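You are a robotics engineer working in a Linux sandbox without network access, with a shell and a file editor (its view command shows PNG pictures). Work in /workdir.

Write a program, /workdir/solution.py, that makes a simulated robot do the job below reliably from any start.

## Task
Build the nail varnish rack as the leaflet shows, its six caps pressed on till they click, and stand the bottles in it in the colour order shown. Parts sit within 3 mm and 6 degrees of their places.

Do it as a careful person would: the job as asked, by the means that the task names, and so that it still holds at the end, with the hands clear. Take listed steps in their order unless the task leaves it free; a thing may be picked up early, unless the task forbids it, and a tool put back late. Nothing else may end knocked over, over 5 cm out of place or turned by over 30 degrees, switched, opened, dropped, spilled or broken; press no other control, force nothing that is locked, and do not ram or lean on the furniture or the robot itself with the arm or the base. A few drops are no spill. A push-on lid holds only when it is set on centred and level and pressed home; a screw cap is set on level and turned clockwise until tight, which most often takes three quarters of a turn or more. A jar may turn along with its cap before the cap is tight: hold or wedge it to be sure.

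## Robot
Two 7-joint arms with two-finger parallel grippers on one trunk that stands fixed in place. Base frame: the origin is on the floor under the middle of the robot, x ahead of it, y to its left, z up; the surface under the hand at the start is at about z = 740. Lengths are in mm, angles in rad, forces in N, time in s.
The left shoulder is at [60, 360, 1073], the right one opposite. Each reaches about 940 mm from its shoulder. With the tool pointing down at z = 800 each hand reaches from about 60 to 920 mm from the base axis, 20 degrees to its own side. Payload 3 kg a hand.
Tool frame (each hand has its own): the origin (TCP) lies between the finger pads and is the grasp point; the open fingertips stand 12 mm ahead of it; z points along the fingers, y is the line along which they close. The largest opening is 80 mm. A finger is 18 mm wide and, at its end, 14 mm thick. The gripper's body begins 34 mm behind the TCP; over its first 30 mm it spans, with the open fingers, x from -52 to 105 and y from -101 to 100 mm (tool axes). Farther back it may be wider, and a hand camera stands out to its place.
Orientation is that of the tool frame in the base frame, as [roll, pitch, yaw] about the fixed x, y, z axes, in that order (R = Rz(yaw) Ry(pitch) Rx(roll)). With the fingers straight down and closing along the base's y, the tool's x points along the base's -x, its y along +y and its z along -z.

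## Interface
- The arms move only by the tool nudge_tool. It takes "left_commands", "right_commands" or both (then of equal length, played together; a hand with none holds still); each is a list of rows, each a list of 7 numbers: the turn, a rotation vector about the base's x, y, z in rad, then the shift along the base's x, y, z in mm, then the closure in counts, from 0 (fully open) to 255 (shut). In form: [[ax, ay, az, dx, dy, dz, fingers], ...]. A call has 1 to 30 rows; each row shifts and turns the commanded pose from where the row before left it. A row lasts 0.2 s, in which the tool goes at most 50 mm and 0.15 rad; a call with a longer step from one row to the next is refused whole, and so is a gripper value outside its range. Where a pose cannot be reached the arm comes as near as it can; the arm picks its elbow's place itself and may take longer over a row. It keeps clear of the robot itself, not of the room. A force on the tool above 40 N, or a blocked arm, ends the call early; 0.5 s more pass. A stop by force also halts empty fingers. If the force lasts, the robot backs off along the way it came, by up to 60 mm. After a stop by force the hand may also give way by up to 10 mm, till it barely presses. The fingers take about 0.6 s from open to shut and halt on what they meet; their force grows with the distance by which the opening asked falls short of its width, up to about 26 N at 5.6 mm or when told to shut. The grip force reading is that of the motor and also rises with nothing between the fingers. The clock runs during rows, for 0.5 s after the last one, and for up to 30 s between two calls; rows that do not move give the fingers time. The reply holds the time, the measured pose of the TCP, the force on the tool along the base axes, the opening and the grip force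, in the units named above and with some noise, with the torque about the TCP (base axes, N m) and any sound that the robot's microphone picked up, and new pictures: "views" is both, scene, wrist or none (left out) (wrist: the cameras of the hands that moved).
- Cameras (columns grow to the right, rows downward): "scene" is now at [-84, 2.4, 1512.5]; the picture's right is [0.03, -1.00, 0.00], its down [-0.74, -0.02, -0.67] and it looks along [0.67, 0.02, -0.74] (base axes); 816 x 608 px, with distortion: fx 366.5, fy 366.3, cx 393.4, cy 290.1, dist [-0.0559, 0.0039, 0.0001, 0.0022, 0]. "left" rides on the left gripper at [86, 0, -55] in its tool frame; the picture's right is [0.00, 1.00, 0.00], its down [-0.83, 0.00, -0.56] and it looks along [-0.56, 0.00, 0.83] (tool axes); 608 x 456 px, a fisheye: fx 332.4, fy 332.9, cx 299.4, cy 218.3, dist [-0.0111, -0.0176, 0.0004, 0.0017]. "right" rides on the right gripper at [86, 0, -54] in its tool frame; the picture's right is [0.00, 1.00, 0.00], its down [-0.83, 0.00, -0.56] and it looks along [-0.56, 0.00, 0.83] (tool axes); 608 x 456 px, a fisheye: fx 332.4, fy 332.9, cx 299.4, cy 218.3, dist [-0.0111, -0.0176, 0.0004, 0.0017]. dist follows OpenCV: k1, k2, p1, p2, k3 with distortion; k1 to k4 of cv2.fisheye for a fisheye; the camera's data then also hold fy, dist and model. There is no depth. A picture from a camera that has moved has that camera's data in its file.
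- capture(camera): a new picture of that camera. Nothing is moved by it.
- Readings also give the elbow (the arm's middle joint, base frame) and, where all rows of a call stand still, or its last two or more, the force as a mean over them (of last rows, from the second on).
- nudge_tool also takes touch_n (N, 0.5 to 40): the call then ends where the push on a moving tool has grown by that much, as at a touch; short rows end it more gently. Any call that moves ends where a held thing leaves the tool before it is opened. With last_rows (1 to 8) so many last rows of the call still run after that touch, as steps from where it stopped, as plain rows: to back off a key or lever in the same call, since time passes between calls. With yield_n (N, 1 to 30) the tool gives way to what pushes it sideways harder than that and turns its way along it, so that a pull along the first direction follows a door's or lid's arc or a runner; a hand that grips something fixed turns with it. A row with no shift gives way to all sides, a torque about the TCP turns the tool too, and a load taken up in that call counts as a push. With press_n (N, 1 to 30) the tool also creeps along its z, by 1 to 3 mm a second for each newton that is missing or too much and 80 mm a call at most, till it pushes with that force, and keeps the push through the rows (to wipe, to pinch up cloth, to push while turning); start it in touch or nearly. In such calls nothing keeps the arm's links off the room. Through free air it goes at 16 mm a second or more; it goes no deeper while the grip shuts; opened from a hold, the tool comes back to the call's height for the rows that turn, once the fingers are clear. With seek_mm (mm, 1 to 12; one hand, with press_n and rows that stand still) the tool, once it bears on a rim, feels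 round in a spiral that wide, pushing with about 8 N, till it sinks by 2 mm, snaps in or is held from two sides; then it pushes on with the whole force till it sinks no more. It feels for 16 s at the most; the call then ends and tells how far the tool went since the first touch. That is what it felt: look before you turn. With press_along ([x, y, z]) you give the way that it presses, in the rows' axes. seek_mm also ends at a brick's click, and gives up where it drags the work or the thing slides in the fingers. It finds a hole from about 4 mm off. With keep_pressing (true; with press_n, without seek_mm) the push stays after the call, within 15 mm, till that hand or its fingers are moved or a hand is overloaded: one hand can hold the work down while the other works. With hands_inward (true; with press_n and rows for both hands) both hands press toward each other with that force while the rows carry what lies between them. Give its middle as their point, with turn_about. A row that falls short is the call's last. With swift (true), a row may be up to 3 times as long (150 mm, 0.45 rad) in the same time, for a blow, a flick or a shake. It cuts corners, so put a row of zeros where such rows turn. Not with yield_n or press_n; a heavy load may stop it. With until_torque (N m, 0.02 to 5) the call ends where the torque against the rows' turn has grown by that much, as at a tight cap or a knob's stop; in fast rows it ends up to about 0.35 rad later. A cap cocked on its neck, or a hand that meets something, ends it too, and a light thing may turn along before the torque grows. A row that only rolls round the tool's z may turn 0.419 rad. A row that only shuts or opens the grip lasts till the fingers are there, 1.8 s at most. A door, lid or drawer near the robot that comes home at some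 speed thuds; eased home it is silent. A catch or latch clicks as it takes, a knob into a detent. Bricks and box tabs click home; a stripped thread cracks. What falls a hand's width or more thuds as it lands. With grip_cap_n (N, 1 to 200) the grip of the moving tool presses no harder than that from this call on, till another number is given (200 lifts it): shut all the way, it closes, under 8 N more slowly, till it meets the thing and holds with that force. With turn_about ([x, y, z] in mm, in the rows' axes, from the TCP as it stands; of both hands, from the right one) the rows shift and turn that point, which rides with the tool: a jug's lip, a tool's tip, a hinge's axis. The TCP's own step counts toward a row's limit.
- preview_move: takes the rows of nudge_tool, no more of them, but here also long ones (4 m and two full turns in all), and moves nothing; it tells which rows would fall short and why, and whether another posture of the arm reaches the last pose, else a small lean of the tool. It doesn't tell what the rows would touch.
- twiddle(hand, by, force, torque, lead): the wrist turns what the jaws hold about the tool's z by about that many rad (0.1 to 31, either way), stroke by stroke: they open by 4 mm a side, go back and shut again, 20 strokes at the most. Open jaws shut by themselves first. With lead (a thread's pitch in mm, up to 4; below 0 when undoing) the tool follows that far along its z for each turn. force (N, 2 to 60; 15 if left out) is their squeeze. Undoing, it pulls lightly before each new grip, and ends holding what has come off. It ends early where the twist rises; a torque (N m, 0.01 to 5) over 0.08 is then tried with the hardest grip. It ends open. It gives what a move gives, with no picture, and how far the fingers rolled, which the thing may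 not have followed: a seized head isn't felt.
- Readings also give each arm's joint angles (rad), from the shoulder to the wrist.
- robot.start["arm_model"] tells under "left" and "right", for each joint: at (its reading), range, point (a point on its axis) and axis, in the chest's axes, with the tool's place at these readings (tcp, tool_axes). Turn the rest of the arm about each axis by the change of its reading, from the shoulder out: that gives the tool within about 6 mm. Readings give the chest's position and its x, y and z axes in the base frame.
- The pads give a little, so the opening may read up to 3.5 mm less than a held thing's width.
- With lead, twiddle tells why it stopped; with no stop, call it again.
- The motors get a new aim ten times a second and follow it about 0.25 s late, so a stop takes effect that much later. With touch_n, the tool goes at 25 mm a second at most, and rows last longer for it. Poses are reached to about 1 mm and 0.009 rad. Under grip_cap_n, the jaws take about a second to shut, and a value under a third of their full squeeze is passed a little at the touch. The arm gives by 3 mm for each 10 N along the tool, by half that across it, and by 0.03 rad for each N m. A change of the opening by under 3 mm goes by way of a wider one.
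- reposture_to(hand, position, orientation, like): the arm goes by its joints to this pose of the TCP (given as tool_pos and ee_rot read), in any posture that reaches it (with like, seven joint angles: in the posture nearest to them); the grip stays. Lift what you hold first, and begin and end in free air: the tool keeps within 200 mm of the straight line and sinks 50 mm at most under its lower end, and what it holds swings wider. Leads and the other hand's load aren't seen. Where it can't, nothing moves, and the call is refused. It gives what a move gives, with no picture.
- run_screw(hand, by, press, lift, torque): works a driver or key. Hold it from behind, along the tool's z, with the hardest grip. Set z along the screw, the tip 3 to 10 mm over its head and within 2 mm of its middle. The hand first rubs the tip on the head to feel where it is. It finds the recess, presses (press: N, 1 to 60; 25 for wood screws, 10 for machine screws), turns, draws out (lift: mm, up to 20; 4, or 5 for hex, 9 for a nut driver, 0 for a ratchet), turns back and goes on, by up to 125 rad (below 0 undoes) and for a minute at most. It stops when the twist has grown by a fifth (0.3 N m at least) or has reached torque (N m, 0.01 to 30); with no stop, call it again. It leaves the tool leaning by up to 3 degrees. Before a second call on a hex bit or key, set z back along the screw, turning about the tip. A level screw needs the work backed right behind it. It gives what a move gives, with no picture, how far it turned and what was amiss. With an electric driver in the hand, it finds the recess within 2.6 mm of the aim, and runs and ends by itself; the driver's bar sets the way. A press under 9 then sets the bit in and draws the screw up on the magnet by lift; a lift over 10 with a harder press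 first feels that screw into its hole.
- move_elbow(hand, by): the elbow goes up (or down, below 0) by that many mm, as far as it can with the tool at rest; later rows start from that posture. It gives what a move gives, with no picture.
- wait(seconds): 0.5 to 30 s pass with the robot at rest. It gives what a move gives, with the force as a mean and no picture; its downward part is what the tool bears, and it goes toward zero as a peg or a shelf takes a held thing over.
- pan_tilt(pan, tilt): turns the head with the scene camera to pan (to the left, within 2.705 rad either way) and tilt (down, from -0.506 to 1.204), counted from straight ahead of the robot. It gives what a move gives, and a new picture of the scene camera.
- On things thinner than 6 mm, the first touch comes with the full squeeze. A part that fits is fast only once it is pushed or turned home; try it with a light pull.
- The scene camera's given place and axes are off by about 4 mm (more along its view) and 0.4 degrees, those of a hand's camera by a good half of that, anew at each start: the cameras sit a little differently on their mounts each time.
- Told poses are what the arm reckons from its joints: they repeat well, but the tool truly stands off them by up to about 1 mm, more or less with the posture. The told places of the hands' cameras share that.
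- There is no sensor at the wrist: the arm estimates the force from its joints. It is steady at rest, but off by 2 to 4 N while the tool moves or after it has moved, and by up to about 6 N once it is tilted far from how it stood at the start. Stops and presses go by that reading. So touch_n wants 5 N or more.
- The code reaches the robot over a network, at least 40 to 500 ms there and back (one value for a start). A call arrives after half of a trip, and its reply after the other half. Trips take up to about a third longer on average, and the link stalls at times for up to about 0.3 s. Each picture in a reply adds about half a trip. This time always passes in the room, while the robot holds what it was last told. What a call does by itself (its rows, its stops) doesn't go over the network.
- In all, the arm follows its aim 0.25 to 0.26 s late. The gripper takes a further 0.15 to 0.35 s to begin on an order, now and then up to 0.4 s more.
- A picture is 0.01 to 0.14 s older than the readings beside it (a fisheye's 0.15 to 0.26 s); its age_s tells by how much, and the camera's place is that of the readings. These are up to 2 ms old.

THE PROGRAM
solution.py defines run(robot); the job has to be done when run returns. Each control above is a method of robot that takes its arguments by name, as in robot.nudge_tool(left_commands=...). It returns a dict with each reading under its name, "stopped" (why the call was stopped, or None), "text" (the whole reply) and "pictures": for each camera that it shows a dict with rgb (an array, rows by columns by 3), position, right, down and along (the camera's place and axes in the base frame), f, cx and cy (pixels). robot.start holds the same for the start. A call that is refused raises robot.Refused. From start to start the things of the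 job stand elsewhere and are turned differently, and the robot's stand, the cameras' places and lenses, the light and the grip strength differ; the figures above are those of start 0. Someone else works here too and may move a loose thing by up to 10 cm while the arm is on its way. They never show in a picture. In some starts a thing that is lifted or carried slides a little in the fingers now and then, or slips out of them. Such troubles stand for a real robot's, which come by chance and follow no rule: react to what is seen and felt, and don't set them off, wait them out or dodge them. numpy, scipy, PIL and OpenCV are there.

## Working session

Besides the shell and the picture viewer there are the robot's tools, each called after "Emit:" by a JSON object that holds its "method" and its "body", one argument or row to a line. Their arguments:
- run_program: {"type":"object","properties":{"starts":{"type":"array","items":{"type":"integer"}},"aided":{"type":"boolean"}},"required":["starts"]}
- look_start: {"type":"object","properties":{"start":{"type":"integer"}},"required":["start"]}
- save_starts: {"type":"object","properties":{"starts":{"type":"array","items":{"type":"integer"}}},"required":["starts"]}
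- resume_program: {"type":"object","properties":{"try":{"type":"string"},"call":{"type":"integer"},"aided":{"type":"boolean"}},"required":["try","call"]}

Start 0 reads:
time: 0.0
left_tool_pos: [602.1, 284.8, 1072.8]
left_ee_rot: [3.141, 0.0, -3.141]
left_contact_force: [0.0, 0.0, 0.0]
left_wrist_torque: [0.0, 0.0, 0.0]
left_finger_gap: 80.0
left_grasp_force: 0.1
left_joint angles: [0.098, -0.002, 0.04, 2.066, 0.0, 1.077, 0.138]
left_elbow: [141.1, 349.1, 1389.0]
right_tool_pos: [642.2, -189.0, 1018.5]
right_ee_rot: [-3.14, 0.0, -3.14]
right_contact_force: [0.0, 0.0, 0.0]
right_wrist_torque: [0.0, 0.0, 0.0]
right_finger_gap: 80.0
right_grasp_force: 0.1
right_joint angles: [0.215, 0.225, 0.075, 1.915, -0.023, 1.002, 0.298]
right_elbow: [206.0, -322.2, 1362.9]
chest position: [0.0, -0.0, 1073.1]
chest axes: [[1.0, 0.0004, 0.0], [-0.0004, 1.0, 0.0], [0.0, 0.0, 1.0]]
head pan, tilt: [0.031, 0.831]
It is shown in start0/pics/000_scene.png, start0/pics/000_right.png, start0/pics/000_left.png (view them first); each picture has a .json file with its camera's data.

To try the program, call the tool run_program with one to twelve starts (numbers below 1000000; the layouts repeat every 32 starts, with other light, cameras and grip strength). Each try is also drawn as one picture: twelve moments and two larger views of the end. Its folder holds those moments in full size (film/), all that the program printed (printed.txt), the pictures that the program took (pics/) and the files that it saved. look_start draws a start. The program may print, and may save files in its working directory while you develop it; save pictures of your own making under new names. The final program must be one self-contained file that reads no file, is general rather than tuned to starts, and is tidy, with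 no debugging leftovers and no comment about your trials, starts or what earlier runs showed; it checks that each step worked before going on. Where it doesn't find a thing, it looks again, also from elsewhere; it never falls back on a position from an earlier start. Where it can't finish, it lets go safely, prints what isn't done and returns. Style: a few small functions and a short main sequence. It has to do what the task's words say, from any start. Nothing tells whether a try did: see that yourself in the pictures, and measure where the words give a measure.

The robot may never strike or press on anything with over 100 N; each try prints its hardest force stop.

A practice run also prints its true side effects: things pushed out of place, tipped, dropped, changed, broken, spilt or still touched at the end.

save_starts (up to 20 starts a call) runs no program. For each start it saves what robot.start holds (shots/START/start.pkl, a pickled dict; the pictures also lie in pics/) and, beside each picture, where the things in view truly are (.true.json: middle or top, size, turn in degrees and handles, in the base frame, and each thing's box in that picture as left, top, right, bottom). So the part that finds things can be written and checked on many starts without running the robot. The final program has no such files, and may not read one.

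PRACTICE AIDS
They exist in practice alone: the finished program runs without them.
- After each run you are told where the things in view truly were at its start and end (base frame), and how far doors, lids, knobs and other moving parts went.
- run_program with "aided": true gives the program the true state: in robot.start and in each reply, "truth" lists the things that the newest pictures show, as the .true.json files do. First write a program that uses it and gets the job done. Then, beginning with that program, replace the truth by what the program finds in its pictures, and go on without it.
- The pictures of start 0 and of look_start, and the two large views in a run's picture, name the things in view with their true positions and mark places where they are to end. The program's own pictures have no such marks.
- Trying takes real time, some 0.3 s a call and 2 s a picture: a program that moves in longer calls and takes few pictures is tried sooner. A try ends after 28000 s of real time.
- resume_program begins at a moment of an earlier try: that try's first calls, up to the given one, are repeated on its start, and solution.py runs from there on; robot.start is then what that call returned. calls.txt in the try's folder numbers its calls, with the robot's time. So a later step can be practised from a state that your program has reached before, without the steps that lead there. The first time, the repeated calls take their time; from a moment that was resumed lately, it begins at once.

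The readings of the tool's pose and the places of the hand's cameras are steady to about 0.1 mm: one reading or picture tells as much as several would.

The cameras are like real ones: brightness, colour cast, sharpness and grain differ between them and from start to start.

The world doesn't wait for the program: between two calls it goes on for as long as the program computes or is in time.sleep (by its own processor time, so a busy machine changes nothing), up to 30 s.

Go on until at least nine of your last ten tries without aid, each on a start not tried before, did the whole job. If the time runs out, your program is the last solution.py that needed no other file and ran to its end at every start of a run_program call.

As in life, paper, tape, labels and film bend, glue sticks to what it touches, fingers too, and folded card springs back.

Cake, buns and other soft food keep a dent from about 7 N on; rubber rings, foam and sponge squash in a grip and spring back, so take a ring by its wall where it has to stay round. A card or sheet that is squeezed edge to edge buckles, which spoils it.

```bash
cd /workdir; ls -laR . | head -50; for f in start0/pics/*.json; do echo $f; cat $f; echo; done; nproc; free -g; python3 -c "import cv2, scipy, numpy; print(cv2.__version__, scipy.__version__, numpy.__version__)"; pip list 2>/dev/null
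```

```text
.:
total 16
drwxr-xr-x  4 agent agent 4096 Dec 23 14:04 .
drwxr-xr-x 22 root  root  4096 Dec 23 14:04 ..
drwxr-xr-x  2 agent agent 4096 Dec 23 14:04 pics
drwxr-xr-x  3 agent agent 4096 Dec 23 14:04 start0

./pics:
total 8
drwxr-xr-x 2 agent agent 4096 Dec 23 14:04 .
drwxr-xr-x 4 agent agent 4096 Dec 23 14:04 ..

./start0:
total 12
drwxr-xr-x 3 agent agent 4096 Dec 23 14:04 .
drwxr-xr-x 4 agent agent 4096 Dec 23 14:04 ..
drwxr-xr-x 2 agent agent 4096 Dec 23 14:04 pics

./start0/pics:
total 1500
drwxr-xr-x 2 agent agent   4096 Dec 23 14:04 .
drwxr-xr-x 3 agent agent   4096 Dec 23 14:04 ..
-rw-r--r-- 1 agent agent    272 Jan  1  1970 000_left.json
-rw-r--r-- 1 agent agent 461563 Jan  1  1970 000_left.png
-rw-r--r-- 1 agent agent    272 Jan  1  1970 000_right.json
-rw-r--r-- 1 agent agent 393849 Jan  1  1970 000_right.png
-rw-r--r-- 1 agent agent    271 Jan  1  1970 000_scene.json
-rw-r--r-- 1 agent agent 652097 Jan  1  1970 000_scene.png
start0/pics/000_left.json
{"position": [515.7, 285.0, 1127.0], "right": [0.0006, 1.0, -0.0005], "down": [0.8278, -0.0002, 0.5611], "along": [0.5611, -0.0008, -0.8278], "f": 332.4, "cx": 299.4, "cy": 218.3, "fy": 332.9, "dist": [-0.0111, -0.0176, 0.0004, 0.0017], "model": "fisheye", "age_s": 0.182}
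start0/pics/000_right.json
{"position": [555.8, -188.4, 1072.1], "right": [-0.001, 1.0, -0.0015], "down": [0.8271, 0.0017, 0.5621], "along": [0.5621, -0.0008, -0.8271], "f": 332.4, "cx": 299.4, "cy": 218.3, "fy": 332.9, "dist": [-0.0111, -0.0176, 0.0004, 0.0017], "model": "fisheye", "age_s": 0.197}
start0/pics/000_scene.json
{"position": [-84.0, 2.4, 1512.5], "right": [0.0311, -0.9995, 0.0], "down": [-0.7377, -0.0229, -0.6747], "along": [0.6744, 0.021, -0.7381], "f": 366.5, "cx": 393.4, "cy": 290.1, "fy": 366.3, "dist": [-0.0559, 0.0039, 0.0001, 0.0022, 0], "model": "radial", "age_s": 0.027}
2
               total        used        free      shared  buff/cache   available
Mem:               3           0           3           0           0           3
Swap:              0           0           0
4.12.0 1.16.1 2.3.5
```

View /workdir/start0/pics/000_scene.png

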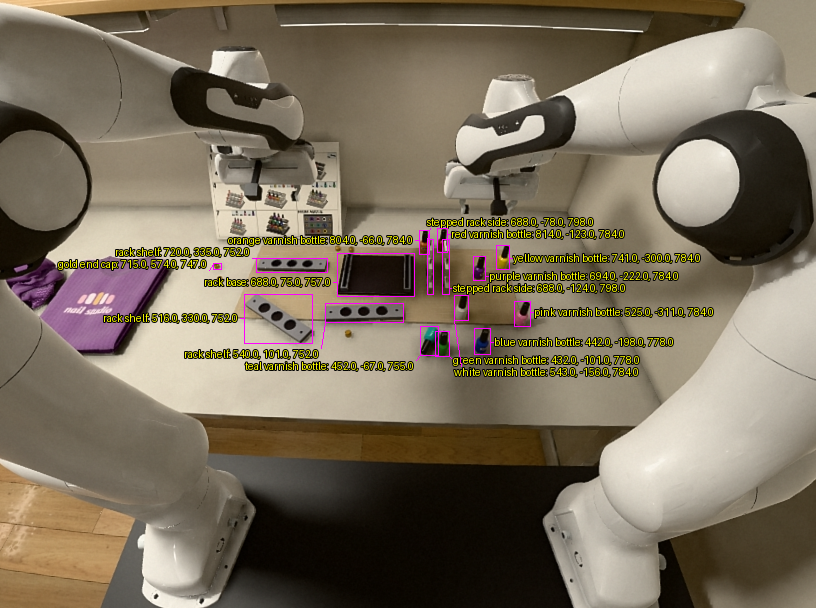

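View /workdir/start0/pics/000_right.png

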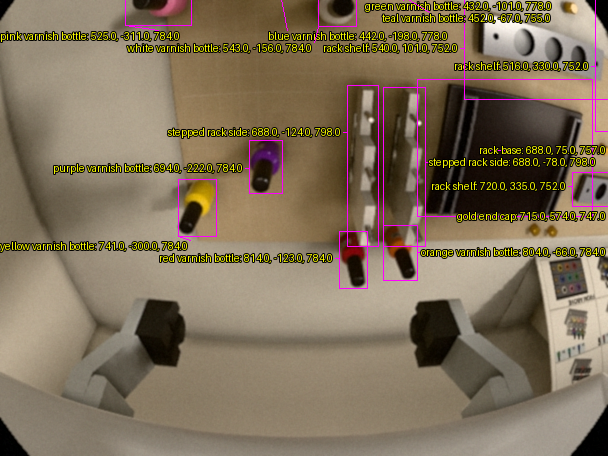

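View /workdir/start0/pics/000_left.png

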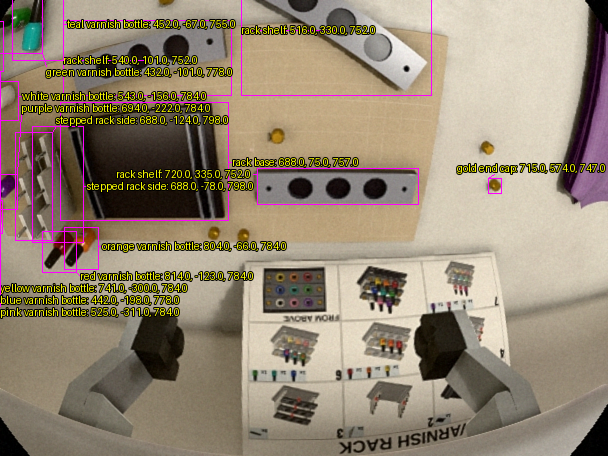

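Emit:
{"method": "save_starts", "body": {
  "starts": [0,1,2,3,4,5,6,7,8,9,10,11,12,13,14,15]
}}

```text
shots/0: start.pkl, pics/000_scene.true.json, pics/000_right.true.json, pics/000_left.true.json
shots/1: start.pkl, pics/000_scene.true.json, pics/000_right.true.json, pics/000_left.true.json
shots/2: start.pkl, pics/000_scene.true.json, pics/000_right.true.json, pics/000_left.true.json
shots/3: start.pkl, pics/000_scene.true.json, pics/000_right.true.json, pics/000_left.true.json
shots/4: start.pkl, pics/000_scene.true.json, pics/000_right.true.json, pics/000_left.true.json
shots/5: start.pkl, pics/000_scene.true.json, pics/000_right.true.json, pics/000_left.true.json
shots/6: start.pkl, pics/000_scene.true.json, pics/000_right.true.json, pics/000_left.true.json
shots/7: start.pkl, pics/000_scene.true.json, pics/000_right.true.json, pics/000_left.true.json
shots/8: start.pkl, pics/000_scene.true.json, pics/000_right.true.json, pics/000_left.true.json
shots/9: start.pkl, pics/000_scene.true.json, pics/000_right.true.json, pics/000_left.true.json
shots/10: start.pkl, pics/000_scene.true.json, pics/000_right.true.json, pics/000_left.true.json
shots/11: start.pkl, pics/000_scene.true.json, pics/000_right.true.json, pics/000_left.true.json
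shots/12: start.pkl, pics/000_scene.true.json, pics/000_right.true.json, pics/000_left.true.json
shots/13: start.pkl, pics/000_scene.true.json, pics/000_right.true.json, pics/000_left.true.json
shots/14: start.pkl, pics/000_scene.true.json, pics/000_right.true.json, pics/000_left.true.json
shots/15: start.pkl, pics/000_scene.true.json, pics/000_right.true.json, pics/000_left.true.json
```

Emit:
{"method": "look_start", "body": {
  "start": 1
}}

```text
time: 0.0
left_tool_pos: [508.6, 166.8, 989.2]
left_ee_rot: [3.142, 0.0, 3.141]
left_contact_force: [0.0, 0.0, 0.0]
left_wrist_torque: [0.0, 0.0, 0.0]
left_finger_gap: 80.1
left_grasp_force: 0.1
left_joint angles: [0.279, -0.068, 0.127, 2.377, 0.01, 0.831, 0.398]
left_elbow: [114.9, 333.1, 1393.9]
right_tool_pos: [609.9, -317.1, 1045.1]
right_ee_rot: [3.142, 0.0, -3.141]
right_contact_force: [0.0, 0.0, 0.0]
right_wrist_torque: [0.0, 0.0, 0.0]
right_finger_gap: 80.1
right_grasp_force: 0.0
right_joint angles: [0.082, 0.037, -0.003, 2.093, 0.0, 1.012, 0.079]
right_elbow: [153.9, -353.0, 1386.2]
chest position: [-0.1, 0.2, 1073.0]
chest axes: [[1.0, 0.0, 0.0], [0.0, 1.0, 0.0], [0.0, 0.0, 1.0]]
head pan, tilt: [-0.099, 0.824]
pictures: runs/002_start1/pics/000_scene.png, runs/002_start1/pics/000_right.png, runs/002_start1/pics/000_left.png
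```

```bash
cd /workdir; ls shots/0 shots/0/pics; python3 -m json.tool --compact shots/0/pics/000_scene.true.json; echo; cat shots/0/pics/000_left.true.json; python3 -c "
import pickle
d=pickle.load(open('shots/0/start.pkl','rb'))
for k,v in d.items():
    if k=='pictures':
        for c,p in v.items(): print(c,{a:(b if a!='rgb' else b.shape) for a,b in p.items()})
    else: print(k,':',v)
"
```

```text
shots/0:
pics
start.pkl

shots/0/pics:
000_left.json
000_left.png
000_left.true.json
000_right.json
000_right.png
000_right.true.json
000_scene.json
000_scene.png
000_scene.true.json
{"time_s":0.0,"things":[{"name":"rack base","centre":[688.0,75.0,757.0],"size":[216.0,160.0,23.0],"yaw":-90.0,"tilt":0,"foot_top_z":[746.0,769.0],"box":[337,253,414,296]},{"name":"stepped rack side","centre":[688.0,-78.0,798.0],"size":[10.0,138.0,104.0],"yaw":-90.0,"tilt":0,"foot_top_z":[746.0,850.0],"box":[427,239,433,294]},{"name":"stepped rack side","centre":[688.0,-124.0,798.0],"size":[10.0,138.0,104.0],"yaw":-90.0,"tilt":0,"foot_top_z":[746.0,850.0],"box":[442,239,449,294]},{"name":"rack shelf","centre":[516.0,330.0,752.0],"size":[206.0,44.0,13.0],"yaw":58.0,"tilt":5,"foot_top_z":[740.0,765.0],"box":[244,294,312,343]},{"name":"red varnish bottle","centre":[814.0,-123.0,784.0],"size":[30.0,30.0,76.0],"yaw":-36.0,"tilt":0,"foot_top_z":[746.0,822.0],"box":[437,228,447,252]},{"name":"orange varnish bottle","centre":[804.0,-66.0,784.0],"size":[30.0,30.0,76.0],"yaw":-87.0,"tilt":0,"foot_top_z":[746.0,822.0],"box":[419,230,429,254]},{"name":"yellow varnish bottle","centre":[741.0,-300.0,784.0],"size":[30.0,30.0,76.0],"yaw":66.0,"tilt":0,"foot_top_z":[746.0,822.0],"box":[496,245,509,269]},{"name":"rack shelf","centre":[540.0,101.0,752.0],"size":[206.0,44.0,13.0],"yaw":-86.0,"tilt":0,"foot_top_z":[746.0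,759.0],"box":[325,303,403,322]},{"name":"green varnish bottle","centre":[432.0,-101.0,778.0],"size":[30.0,30.0,76.0],"yaw":106.0,"tilt":0,"foot_top_z":[740.0,816.0],"box":[435,331,449,356]},{"name":"teal varnish bottle","centre":[452.0,-67.0,755.0],"size":[30.0,30.0,76.0],"yaw":-112.0,"tilt":90,"foot_top_z":[734.0,776.0],"box":[420,326,438,355]},{"name":"blue varnish bottle","centre":[442.0,-198.0,778.0],"size":[30.0,30.0,76.0],"yaw":-69.0,"tilt":0,"foot_top_z":[740.0,816.0],"box":[474,328,490,354]},{"name":"rack shelf","centre":[720.0,335.0,752.0],"size":[206.0,44.0,13.0],"yaw":-90.0,"tilt":0,"foot_top_z":[746.0,759.0],"box":[256,258,327,272]},{"name":"purple varnish bottle","centre":[694.0,-222.0,784.0],"size":[30.0,30.0,76.0],"yaw":-42.0,"tilt":0,"foot_top_z":[746.0,822.0],"box":[473,256,485,280]},{"name":"pink varnish bottle","centre":[525.0,-311.0,784.0],"size":[30.0,30.0,76.0],"yaw":-40.0,"tilt":0,"foot_top_z":[746.0,822.0],"box":[514,301,530,326]},{"name":"white varnish bottle","centre":[543.0,-156.0,784.0],"size":[30.0,30.0,76.0],"yaw":87.0,"tilt":0,"foot_top_z":[746.0,822.0],"box":[454,295,468,320]},{"name":"gold end cap","centre":[715.0,574.0,747.0],"size":[16.0,16.0,14.0],"yaw":163.0,"tilt":0,"foot_top_z":[740.0,754.0],"box":[213,263,221,269]}]}

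{"time_s": 0.0, "things": [{"name": "rack base", "centre": [688.0, 75.0, 757.0], "size": [216.0, 160.0, 23.0], "yaw": -90.0, "tilt": 0, "foot_top_z": [746.0, 769.0], "box": [60, 102, 228, 220]}, {"name": "stepped rack side", "centre": [688.0, -78.0, 798.0], "size": [10.0, 138.0, 104.0], "yaw": -90.0, "tilt": 0, "foot_top_z": [746.0, 850.0], "box": [32, 126, 83, 242]}, {"name": "stepped rack side", "centre": [688.0, -124.0, 798.0], "size": [10.0, 138.0, 104.0], "yaw": -90.0, "tilt": 0, "foot_top_z": [746.0, 850.0], "box": [15, 132, 52, 240]}, {"name": "rack shelf", "centre": [516.0, 330.0, 752.0], "size": [206.0, 44.0, 13.0], "yaw": 58.0, "tilt": 5, "foot_top_z": [740.0, 765.0], "box": [241, -40, 431, 95]}, {"name": "red varnish bottle", "centre": [814.0, -123.0, 784.0], "size": [30.0, 30.0, 76.0], "yaw": -36.0, "tilt": 0, "foot_top_z": [746.0, 822.0], "box": [42, 231, 76, 272]}, {"name": "orange varnish bottle", "centre": [804.0, -66.0, 784.0], "size": [30.0, 30.0, 76.0], "yaw": -87.0, "tilt": 0, "foot_top_z": [746.0, 822.0], "box": [64, 227, 98, 269]}, {"name": "yellow varnish bottle", "centre": [741.0, -300.0, 784.0], "size": [30.0, 30.0, 76.0], "yaw": 66.0, "tilt": 0, "foot_top_z": [746.0, 822.0], "box": [-26, 200, 2, 233]}, {"name": "rack shelf", "centre": [540.0, 101.0, 752.0], "size": [206.0, 44.0, 13.0], "yaw": -86.0, "tilt": 0, "foot_top_z": [746.0, 759.0], "box": [63, 20, 231, 95]}, {"name": "green varnish bottle", "centre": [432.0, -101.0, 778.0], "size": [30.0, 30.0, 76.0], "yaw": 106.0, "tilt": 0, "foot_top_z": [740.0, 816.0], "box": [-23, -11, 42, 53]}, {"name": "teal varnish bottle", "centre": [452.0, -67.0, 755.0], "size": [30.0, 30.0, 76.0], "yaw": -112.0, "tilt": 90, "foot_top_z": [734.0, 776.0], "box": [12, -16, 63, 60]}, {"name": "blue varnish bottle",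 "centre": [442.0, -198.0, 778.0], "size": [30.0, 30.0, 76.0], "yaw": -69.0, "tilt": 0, "foot_top_z": [740.0, 816.0], "box": [-42, 21, 3, 71]}, {"name": "rack shelf", "centre": [720.0, 335.0, 752.0], "size": [206.0, 44.0, 13.0], "yaw": -90.0, "tilt": 0, "foot_top_z": [746.0, 759.0], "box": [257, 168, 418, 204]}, {"name": "purple varnish bottle", "centre": [694.0, -222.0, 784.0], "size": [30.0, 30.0, 76.0], "yaw": -42.0, "tilt": 0, "foot_top_z": [746.0, 822.0], "box": [-17, 174, 17, 209]}, {"name": "pink varnish bottle", "centre": [525.0, -311.0, 784.0], "size": [30.0, 30.0, 76.0], "yaw": -40.0, "tilt": 0, "foot_top_z": [746.0, 822.0], "box": [-54, 91, -29, 122]}, {"name": "white varnish bottle", "centre": [543.0, -156.0, 784.0], "size": [30.0, 30.0, 76.0], "yaw": 87.0, "tilt": 0, "foot_top_z": [746.0, 822.0], "box": [-27, 81, 18, 120]}, {"name": "gold end cap", "centre": [715.0, 574.0, 747.0], "size": [16.0, 16.0, 14.0], "yaw": 163.0, "tilt": 0, "foot_top_z": [740.0, 754.0], "box": [488, 178, 501, 193]}]}stopped : None
text : time: 0.0
left_tool_pos: [602.1, 284.8, 1072.8]
left_ee_rot: [3.141, 0.0, -3.141]
left_contact_force: [0.0, 0.0, 0.0]
left_wrist_torque: [0.0, 0.0, 0.0]
left_finger_gap: 80.0
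left_grasp_force: 0.1
left_joint angles: [0.098, -0.002, 0.04, 2.066, 0.0, 1.077, 0.138]
left_elbow: [141.1, 349.1, 1389.0]
right_tool_pos: [642.2, -189.0, 1018.5]
right_ee_rot: [-3.14, 0.0, -3.14]
right_contact_force: [0.0, 0.0, 0.0]
right_wrist_torque: [0.0, 0.0, 0.0]
right_finger_gap: 80.0
right_grasp_force: 0.1
right_joint angles: [0.215, 0.225, 0.075, 1.915, -0.023, 1.002, 0.298]
right_elbow: [206.0, -322.2, 1362.9]
chest position: [0.0, -0.0, 1073.1]
chest axes: [[1.0, 0.0004, 0.0], [-0.0004, 1.0, 0.0], [0.0, 0.0, 1.0]]
head pan, tilt: [0.031, 0.831]
time : 0.0
left_tool_pos : [602.1, 284.8, 1072.8]
left_ee_rot : [3.141, 0.0, -3.141]
left_contact_force : [0.0, 0.0, 0.0]
left_wrist_torque : [0.0, 0.0, 0.0]
left_finger_gap : 80.0
left_grasp_force : 0.1
left_joint angles : [0.098, -0.002, 0.04, 2.066, 0.0, 1.077, 0.138]
left_elbow : [141.1, 349.1, 1389.0]
right_tool_pos : [642.2, -189.0, 1018.5]
right_ee_rot : [-3.14, 0.0, -3.14]
right_contact_force : [0.0, 0.0, 0.0]
right_wrist_torque : [0.0, 0.0, 0.0]
right_finger_gap : 80.0
right_grasp_force : 0.1
right_joint angles : [0.215, 0.225, 0.075, 1.915, -0.023, 1.002, 0.298]
right_elbow : [206.0, -322.2, 1362.9]
chest position : [0.0, -0.0, 1073.1]
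chest axes : [[1.0, 0.0004, 0.0], [-0.0004, 1.0, 0.0], [0.0, 0.0, 1.0]]
head pan, tilt : [0.031, 0.831]
scene {'position': array([ -84. ,    2.4, 1512.5]), 'right': array([ 0.0311, -0.9995,  0.    ]), 'down': array([-0.7377, -0.0229, -0.6747]), 'along': array([ 0.6744,  0.021 , -0.7381]), 'f': 366.5, 'cx': 393.4, 'cy': 290.1, 'fy': 366.3, 'dist': array([-0.0559,  0.0039,  0.0001,  0.0022,  0.    ]), 'model': 'radial', 'age_s': 0.027, 'rgb': (608, 816, 3)}
right {'position': array([ 555.8, -188.4, 1072.1]), 'right': array([-0.001 ,  1.    , -0.0015]), 'down': array([0.8271, 0.0017, 0.5621]), 'along': array([ 5.621e-01, -8.000e-04, -8.271e-01]), 'f': 332.4, 'cx': 299.4, 'cy': 218.3, 'fy': 332.9, 'dist': array([-0.0111, -0.0176,  0.0004,  0.0017]), 'model': 'fisheye', 'age_s': 0.197, 'rgb': (456, 608, 3)}
left {'position': array([ 515.7,  285. , 1127. ]), 'right': array([ 6.e-04,  1.e+00, -5.e-04]), 'down': array([ 8.278e-01, -2.000e-04,  5.611e-01]), 'along': array([ 5.611e-01, -8.000e-04, -8.278e-01]), 'f': 332.4, 'cx': 299.4, 'cy': 218.3, 'fy': 332.9, 'dist': array([-0.0111, -0.0176,  0.0004,  0.0017]), 'model': 'fisheye', 'age_s': 0.182, 'rgb': (456, 608, 3)}
arm_model : {'left': {'at': [0.09791, -0.00105, 0.04049, 2.0656, 0.00017, 1.07757, 0.13875], 'range': [[-2.86234, 2.86234], [-1.72788, 1.72788], [-2.86234, 2.86234], [0.10472, 3.03687], [-2.86234, 2.86234], [-0.57596, 3.12414], [-3.64774, 2.07694]], 'point': [[60.0, 360.0, 0.0], [60.0, 360.0, 0.0], [59.7, 360.0, 316.0], [141.4, 348.6, 316.1], [515.0, 296.6, 206.7], [515.0, 296.6, 206.7], [602.1, 284.5, 99.7]], 'axis': [[0.0, 0.0, -1.0], [0.0978, 0.9952, 0.0], [0.001, -0.0001, -1.0], [0.138, 0.9904, 0.0], [-0.8721, 0.1215, 0.474], [0.1379, 0.9904, -0.0001], [0.0006, 0.0, 1.0]], 'slides': [False, False, False, False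, False, False, False], 'tcp': [602.0, 284.5, -0.3], 'tool_axes': [[-1.0, -0.0004, 0.0006], [-0.0004, 1.0, 0.0], [-0.0006, 0.0, -1.0]]}, 'right': {'at': [0.21502, 0.22532, 0.07487, 1.91515, -0.02182, 1.00182, 0.29793], 'range': [[-2.86234, 2.86234], [-1.72788, 1.72788], [-2.86234, 2.86234], [0.10472, 3.03687], [-2.86234, 2.86234], [-0.57596, 3.12414], [-3.64774, 2.07694]], 'point': [[60.0, -360.0, 0.0], [60.0, -360.0, 0.0], [129.0, -344.9, 308.0], [206.0, -321.8, 289.6], [558.1, -215.0, 152.2], [558.1, -215.0, 152.2], [642.2, -189.2, 45.2]], 'axis': [[0.0, 0.0, 1.0], [-0.2134, 0.977, 0.0], [0.2183, 0.0477, 0.9747], [-0.2841, 0.9587, 0.0167], [0.8051, 0.248, -0.5389], [-0.2954, 0.9554, -0.0017], [0.0004, -0.0016, -1.0]], 'slides': [False, False, False, False, False, False, False], 'tcp': [642.3, -189.4, -54.8], 'tool_axes': [[-1.0, -0.0019, -0.0004], [-0.0019, 1.0, -0.0016], [0.0004, -0.0016, -1.0]]}}
```

View /workdir/runs/002_start1/pics/000_scene.png

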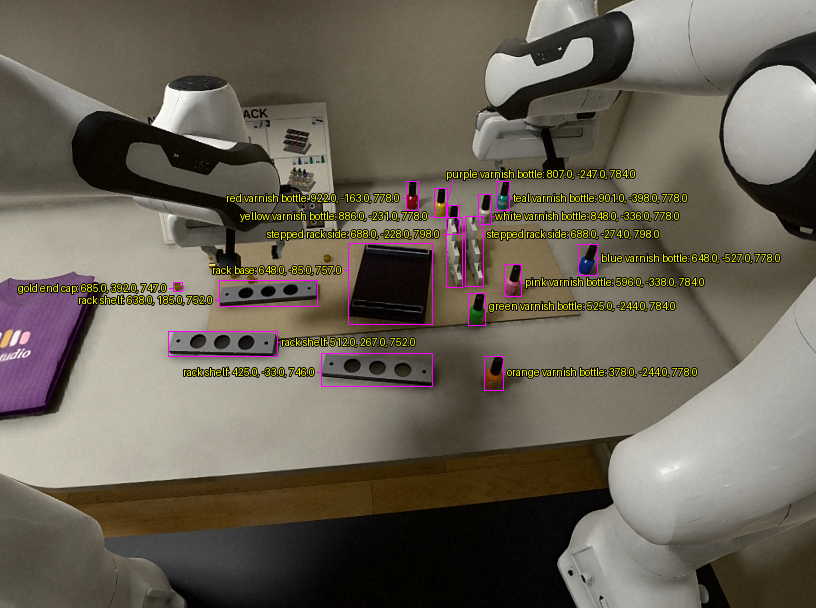

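Emit:
{"method": "save_starts", "body": {
  "starts": [16,17,18,19,20,21,22,23,24,25,26,27,28,29,30,31]
}}

```text
shots/16: start.pkl, pics/000_scene.true.json, pics/000_right.true.json, pics/000_left.true.json
shots/17: start.pkl, pics/000_scene.true.json, pics/000_right.true.json, pics/000_left.true.json
shots/18: start.pkl, pics/000_scene.true.json, pics/000_right.true.json, pics/000_left.true.json
shots/19: start.pkl, pics/000_scene.true.json, pics/000_right.true.json, pics/000_left.true.json
shots/20: start.pkl, pics/000_scene.true.json, pics/000_right.true.json, pics/000_left.true.json
shots/21: start.pkl, pics/000_scene.true.json, pics/000_right.true.json, pics/000_left.true.json
shots/22: start.pkl, pics/000_scene.true.json, pics/000_right.true.json, pics/000_left.true.json
shots/23: start.pkl, pics/000_scene.true.json, pics/000_right.true.json, pics/000_left.true.json
shots/24: start.pkl, pics/000_scene.true.json, pics/000_right.true.json, pics/000_left.true.json
shots/25: start.pkl, pics/000_scene.true.json, pics/000_right.true.json, pics/000_left.true.json
shots/26: start.pkl, pics/000_scene.true.json, pics/000_right.true.json, pics/000_left.true.json
shots/27: start.pkl, pics/000_scene.true.json, pics/000_right.true.json, pics/000_left.true.json
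shots/28: start.pkl, pics/000_scene.true.json, pics/000_right.true.json, pics/000_left.true.json
shots/29: start.pkl, pics/000_scene.true.json, pics/000_right.true.json, pics/000_left.true.json
shots/30: start.pkl, pics/000_scene.true.json, pics/000_right.true.json, pics/000_left.true.json
shots/31: start.pkl, pics/000_scene.true.json, pics/000_right.true.json, pics/000_left.true.json
```

```bash
cd /workdir; cat > tab.py <<'E'
import json,glob,pickle
def truth(s):
    out={}
    for c in ['scene','left','right']:
        for t in json.load(open(f'shots/{s}/pics/000_{c}.true.json'))['things']:
            out[(t['name'],tuple(t['centre']))]=t
    return list(out.values())
if __name__=='__main__':
  for s in range(32):
    T=truth(s)
    print('==',s,end=' ')
    for key in ['base','side','shelf','cap']:
        print(key,' '.join('(%d,%d,%d y%d%s)'%(*t['centre'],t['yaw'],' T%d'%t['tilt'] if t['tilt'] else '') for t in T if key in t['name']),end=' | ')
    print('tilted',[(t['name'][:4],t['centre'],t['tilt']) for t in T if 'bottle' in t['name'] and t['tilt']], 'nb',sum('bottle' in t['name'] for t in T),[t['name'] for t in T if not any(k in t['name'] for k in ['base','side','shelf','cap','bottle'])])
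  print({(t['name'],tuple(t['size'])) for s in range(32) for t in truth(s)})
E
python3 tab.py
python3 -c "
import pickle,cv2,numpy as np
for k in range(2):
  ims=[]
  for s in range(k*16,k*16+16):
    d=pickle.load(open(f'shots/{s}/start.pkl','rb'))
    im=d['pictures']['scene']['rgb'][100:430,130:640].copy()
    cv2.putText(im,str(s),(5,25),0,1,(255,0,0),2)
    ims.append(im)
  cv2.imwrite(f'pics/m{k}.png',np.vstack([np.hstack(ims[i*4:i*4+4]) for i in range(4)])[...,::-1])
"
```

```text
== 0 base (688,75,757 y-90) | side (688,-78,798 y-90) (688,-124,798 y-90) | shelf (516,330,752 y58 T5) (540,101,752 y-86) (720,335,752 y-90) | cap (715,574,747 y163) | tilted [('teal', [452.0, -67.0, 755.0], 90)] nb 9 []
== 1 base (648,-85,757 y167) | side (688,-228,798 y-90) (688,-274,798 y-90) | shelf (512,267,752 y-96 T9) (638,185,752 y-90) (425,-33,746 y79) | cap (685,392,747 y-174) | tilted [] nb 9 []
== 2 base (688,-75,757 y-90) | side (688,-228,798 y-90) (688,-274,798 y-90) | shelf (507,-141,751 y89 T10) (536,273,752 y52) (720,185,752 y-90) | cap (785,191,753 y177) | tilted [] nb 9 []
== 3 base (521,-27,757 y119) | side (688,-178,798 y-90) (688,-224,798 y-90) | shelf (544,260,752 y-71) (655,273,752 y-94) (720,235,752 y-90) | cap (803,421,747 y-4) | tilted [('blue', [445.0, -214.0, 755.0], 90)] nb 9 []
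== 4 base (688,125,757 y-90) | side (688,-28,798 y-90) (688,-74,798 y-90) | shelf (484,208,751 y2 T2) (638,385,752 y-90) (720,385,752 y-90) | cap (805,562,747 y-109) | tilted [('oran', [455.0, -99.0, 755.0], 90), ('purp', [553.0, -325.0, 755.0], 90)] nb 9 []
== 5 base (688,75,757 y-90) | side (688,-78,798 y-90) (688,-124,798 y-90) | shelf (517,54,752 y57 T5) (638,335,752 y-90) (723,322,752 y-104) | cap (676,533,747 y-20) | tilted [('whit', [505.0, -384.0, 755.0], 90)] nb 9 []
== 6 base (662,28,757 y125) | side (688,-128,798 y-90) (688,-174,798 y-90) | shelf (556,285,752 y-90) (393,143,746 y-62) (720,285,752 y-90) | cap (826,270,750 y171 T27) | tilted [('purp', [792.0, -435.0, 755.0], 90)] nb 9 []
== 7 base (612,54,757 y93) | side (688,-78,798 y-90) (688,-124,798 y-90) | shelf (556,335,752 y-90) (405,265,746 y40) (702,372,752 y134) | cap (762,184,753 y59) | tilted [('oran', [682.0, -379.0, 755.0], 90)] nb 9 []
== 8 base (472,-102,756 y-98 T2) | side (688,-228,798 y-90) (688,-274,798 y-90) | shelf (717,377,746 y-172) (699,-34,752 y-117) (731,193,752 y-96) | cap (609,95,753 y-126) | tilted [('yell', [457.0, -300.0, 755.0], 90), ('purp', [888.0, -315.0, 755.0], 90)] nb 9 []
== 9 base (688,125,757 y-90) | side (688,-28,798 y-90) (688,-74,798 y-90) | shelf (415,398,746 y-87) (634,479,752 y-84) (720,385,752 y-90) | cap (775,592,747 y-173) | tilted [] nb 9 []
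== 10 base (688,25,757 y-90) | side (688,-128,798 y-90) (688,-174,798 y-90) | shelf (521,108,752 y-113) (607,374,752 y-110) (720,285,752 y-90) | cap (729,421,748 y-8 T86) | tilted [] nb 9 []
== 11 base (688,-75,757 y-90) | side (688,-228,798 y-90) (688,-274,798 y-90) | shelf (547,-37,752 y82) (631,221,752 y-91) (720,185,752 y-90) | cap (662,87,753 y129) | tilted [] nb 9 []
== 12 base (681,148,757 y95) | side (683,-34,798 y-90) (683,-80,798 y-90) | shelf (455,384,746 y77) (636,380,752 y-90) (718,379,752 y-90) | cap (646,524,747 y107) | tilted [] nb 9 []
== 13 base (688,125,757 y-90) | side (688,-28,798 y-90) (688,-74,798 y-90) | shelf (429,396,746 y-85) (547,392,752 y-84) (720,385,752 y-90) | cap (812,215,753 y-78) | tilted [('yell', [591.0, -338.0, 755.0], 90), ('gree', [879.0, -77.0, 755.0], 90), ('whit', [441.0, -38.0, 755.0], 90)] nb 9 []
== 14 base (688,25,757 y-90) | side (688,-128,798 y-90) (688,-174,798 y-90) | shelf (482,139,751 y48 T3) (638,285,752 y-90) (720,285,752 y-90) | cap (747,520,747 y73) | tilted [('yell', [886.0, -187.0, 755.0], 90), ('blue', [889.0, -136.0, 755.0], 90)] nb 9 []
== 15 base (694,39,757 y-89) | side (697,-114,798 y-89) (698,-160,798 y-89) | shelf (518,355,752 y24 T3) (433,153,746 y68) (721,300,752 y-89) | cap (646,482,747 y-175) | tilted [('teal', [884.0, -228.0, 755.0], 90)] nb 9 []
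== 16 base (783,60,757 y-91) | side (738,-78,798 y-90) (738,-124,798 y-90) | shelf (543,350,751 y-131 T3) (688,335,752 y-90) (770,335,752 y-90) | cap (831,540,747 y44) | tilted [] nb 9 []
== 17 base (520,-55,757 y9) | side (688,-228,798 y-90) (688,-274,798 y-90) | shelf (503,266,752 y-32 T3) (638,185,752 y-90) (720,185,752 y-90) | cap (533,127,753 y-94) | tilted [] nb 9 []
== 18 base (598,-63,757 y159) | side (688,-228,798 y-90) (688,-274,798 y-90) | shelf (556,185,752 y-90) (627,207,752 y-90) (720,185,752 y-90) | cap (732,327,747 y175) | tilted [('red ', [674.0, -538.0, 755.0], 90), ('teal', [447.0, -403.0, 755.0], 90), ('purp', [455.0, -340.0, 755.0], 90), ('pink', [454.0, -281.0, 755.0], 90)] nb 9 []
== 19 base (756,-51,757 y-9) | side (738,-178,798 y-90) (738,-224,798 y-90) | shelf (548,301,752 y-10 T3) (448,55,746 y105) (770,235,752 y-90) | cap (854,82,753 y-111) | tilted [('teal', [512.0, -186.0, 755.0], 90)] nb 9 []
== 20 base (688,-75,757 y-90) | side (688,-228,798 y-90) (688,-274,798 y-90) | shelf (475,32,751 y-45 T3) (638,185,752 y-90) (720,185,752 y-90) | cap (755,320,747 y-14) | tilted [('gree', [872.0, -375.0, 755.0], 90)] nb 9 []
== 21 base (730,57,757 y95) | side (738,-78,798 y-90) (738,-124,798 y-90) | shelf (549,330,752 y-160 T3) (688,335,752 y-90) (770,335,752 y-90) | cap (739,479,747 y-100) | tilted [('whit', [938.0, -166.0, 755.0], 90)] nb 9 []
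== 22 base (688,75,757 y-90) | side (688,-78,798 y-90) (688,-124,798 y-90) | shelf (496,209,751 y127 T3) (570,421,752 y-68) (720,335,752 y-90) | cap (777,540,747 y-179) | tilted [] nb 9 []
== 23 base (688,-75,757 y-90) | side (688,-228,798 y-90) (688,-274,798 y-90) | shelf (464,176,750 y9 T2) (619,186,752 y95) (720,185,752 y-90) | cap (780,258,753 y49) | tilted [('red ', [888.0, -177.0, 755.0], 90), ('gree', [445.0, -114.0, 755.0], 90), ('pink', [893.0, -241.0, 755.0], 90)] nb 9 []
== 24 base (828,36,757 y-3 T3) | side (688,-78,798 y-90) (688,-124,798 y-90) | shelf (521,219,752 y99) (638,335,752 y-90) (714,362,752 y-95) | cap (590,232,753 y81) | tilted [] nb 9 []
== 25 base (853,-11,756 y-3 T2) | side (688,-128,798 y-90) (688,-174,798 y-90) | shelf (491,272,751 y171 T3) (638,285,752 y-90) (650,67,752 y64) | cap (808,427,747 y169) | tilted [('yell', [880.0, -306.0, 755.0], 90), ('teal', [459.0, -350.0, 755.0], 90), ('purp', [457.0, -37.0, 755.0], 90)] nb 9 []
== 26 base (653,-161,757 y-87) | side (688,-328,798 y-90) (688,-374,798 y-90) | shelf (556,85,752 y-90) (414,30,746 y136) (720,85,752 y-90) | cap (627,-21,753 y-81) | tilted [('yell', [455.0, -199.0, 755.0], 90), ('purp', [454.0, -472.0, 755.0], 90), ('pink', [874.0, -392.0, 755.0], 90)] nb 9 []
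== 27 base (688,25,757 y-90) | side (688,-128,798 y-90) (688,-174,798 y-90) | shelf (454,60,746 y66) (566,312,752 y110) (720,285,752 y-90) | cap (671,289,753 y109) | tilted [('yell', [690.0, -438.0, 755.0], 90), ('gree', [879.0, 46.0, 755.0], 90), ('whit', [881.0, -169.0, 755.0], 90)] nb 9 []
== 28 base (580,17,757 y98) | side (688,-128,798 y-90) (688,-174,798 y-90) | shelf (483,178,751 y-176 T2) (638,285,752 y-90) (720,285,752 y-90) | cap (540,288,753 y51) | tilted [] nb 9 []
== 29 base (464,-10,756 y9 T2) | side (690,-85,798 y-89) (691,-131,798 y-89) | shelf (554,438,752 y99) (630,326,752 y-89) (712,328,752 y-89) | cap (790,167,753 y112) | tilted [('oran', [885.0, -8.0, 755.0], 90), ('teal', [461.0, -245.0, 755.0], 90)] nb 9 []
== 30 base (688,-25,757 y-90) | side (688,-178,798 y-90) (688,-224,798 y-90) | shelf (551,266,752 y-79) (638,235,752 y-90) (728,345,752 y-84) | cap (593,106,753 y-52) | tilted [] nb 9 []
== 31 base (688,-75,757 y-90) | side (688,-228,798 y-90) (688,-274,798 y-90) | shelf (507,252,751 y106 T6) (642,153,752 y-94) (720,185,752 y-90) | cap (578,49,753 y-67) | tilted [] nb 9 []
{('teal varnish bottle', (30.0, 30.0, 76.0)), ('yellow varnish bottle', (30.0, 30.0, 76.0)), ('gold end cap', (16.0, 16.0, 14.0)), ('green varnish bottle', (30.0, 30.0, 76.0)), ('orange varnish bottle', (30.0, 30.0, 76.0)), ('blue varnish bottle', (30.0, 30.0, 76.0)), ('red varnish bottle', (30.0, 30.0, 76.0)), ('stepped rack side', (10.0, 138.0, 104.0)), ('rack shelf', (206.0, 44.0, 13.0)), ('rack base', (216.0, 160.0, 23.0)), ('white varnish bottle', (30.0, 30.0, 76.0)), ('purple varnish bottle', (30.0, 30.0, 76.0)), ('pink varnish bottle', (30.0, 30.0, 76.0))}
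```

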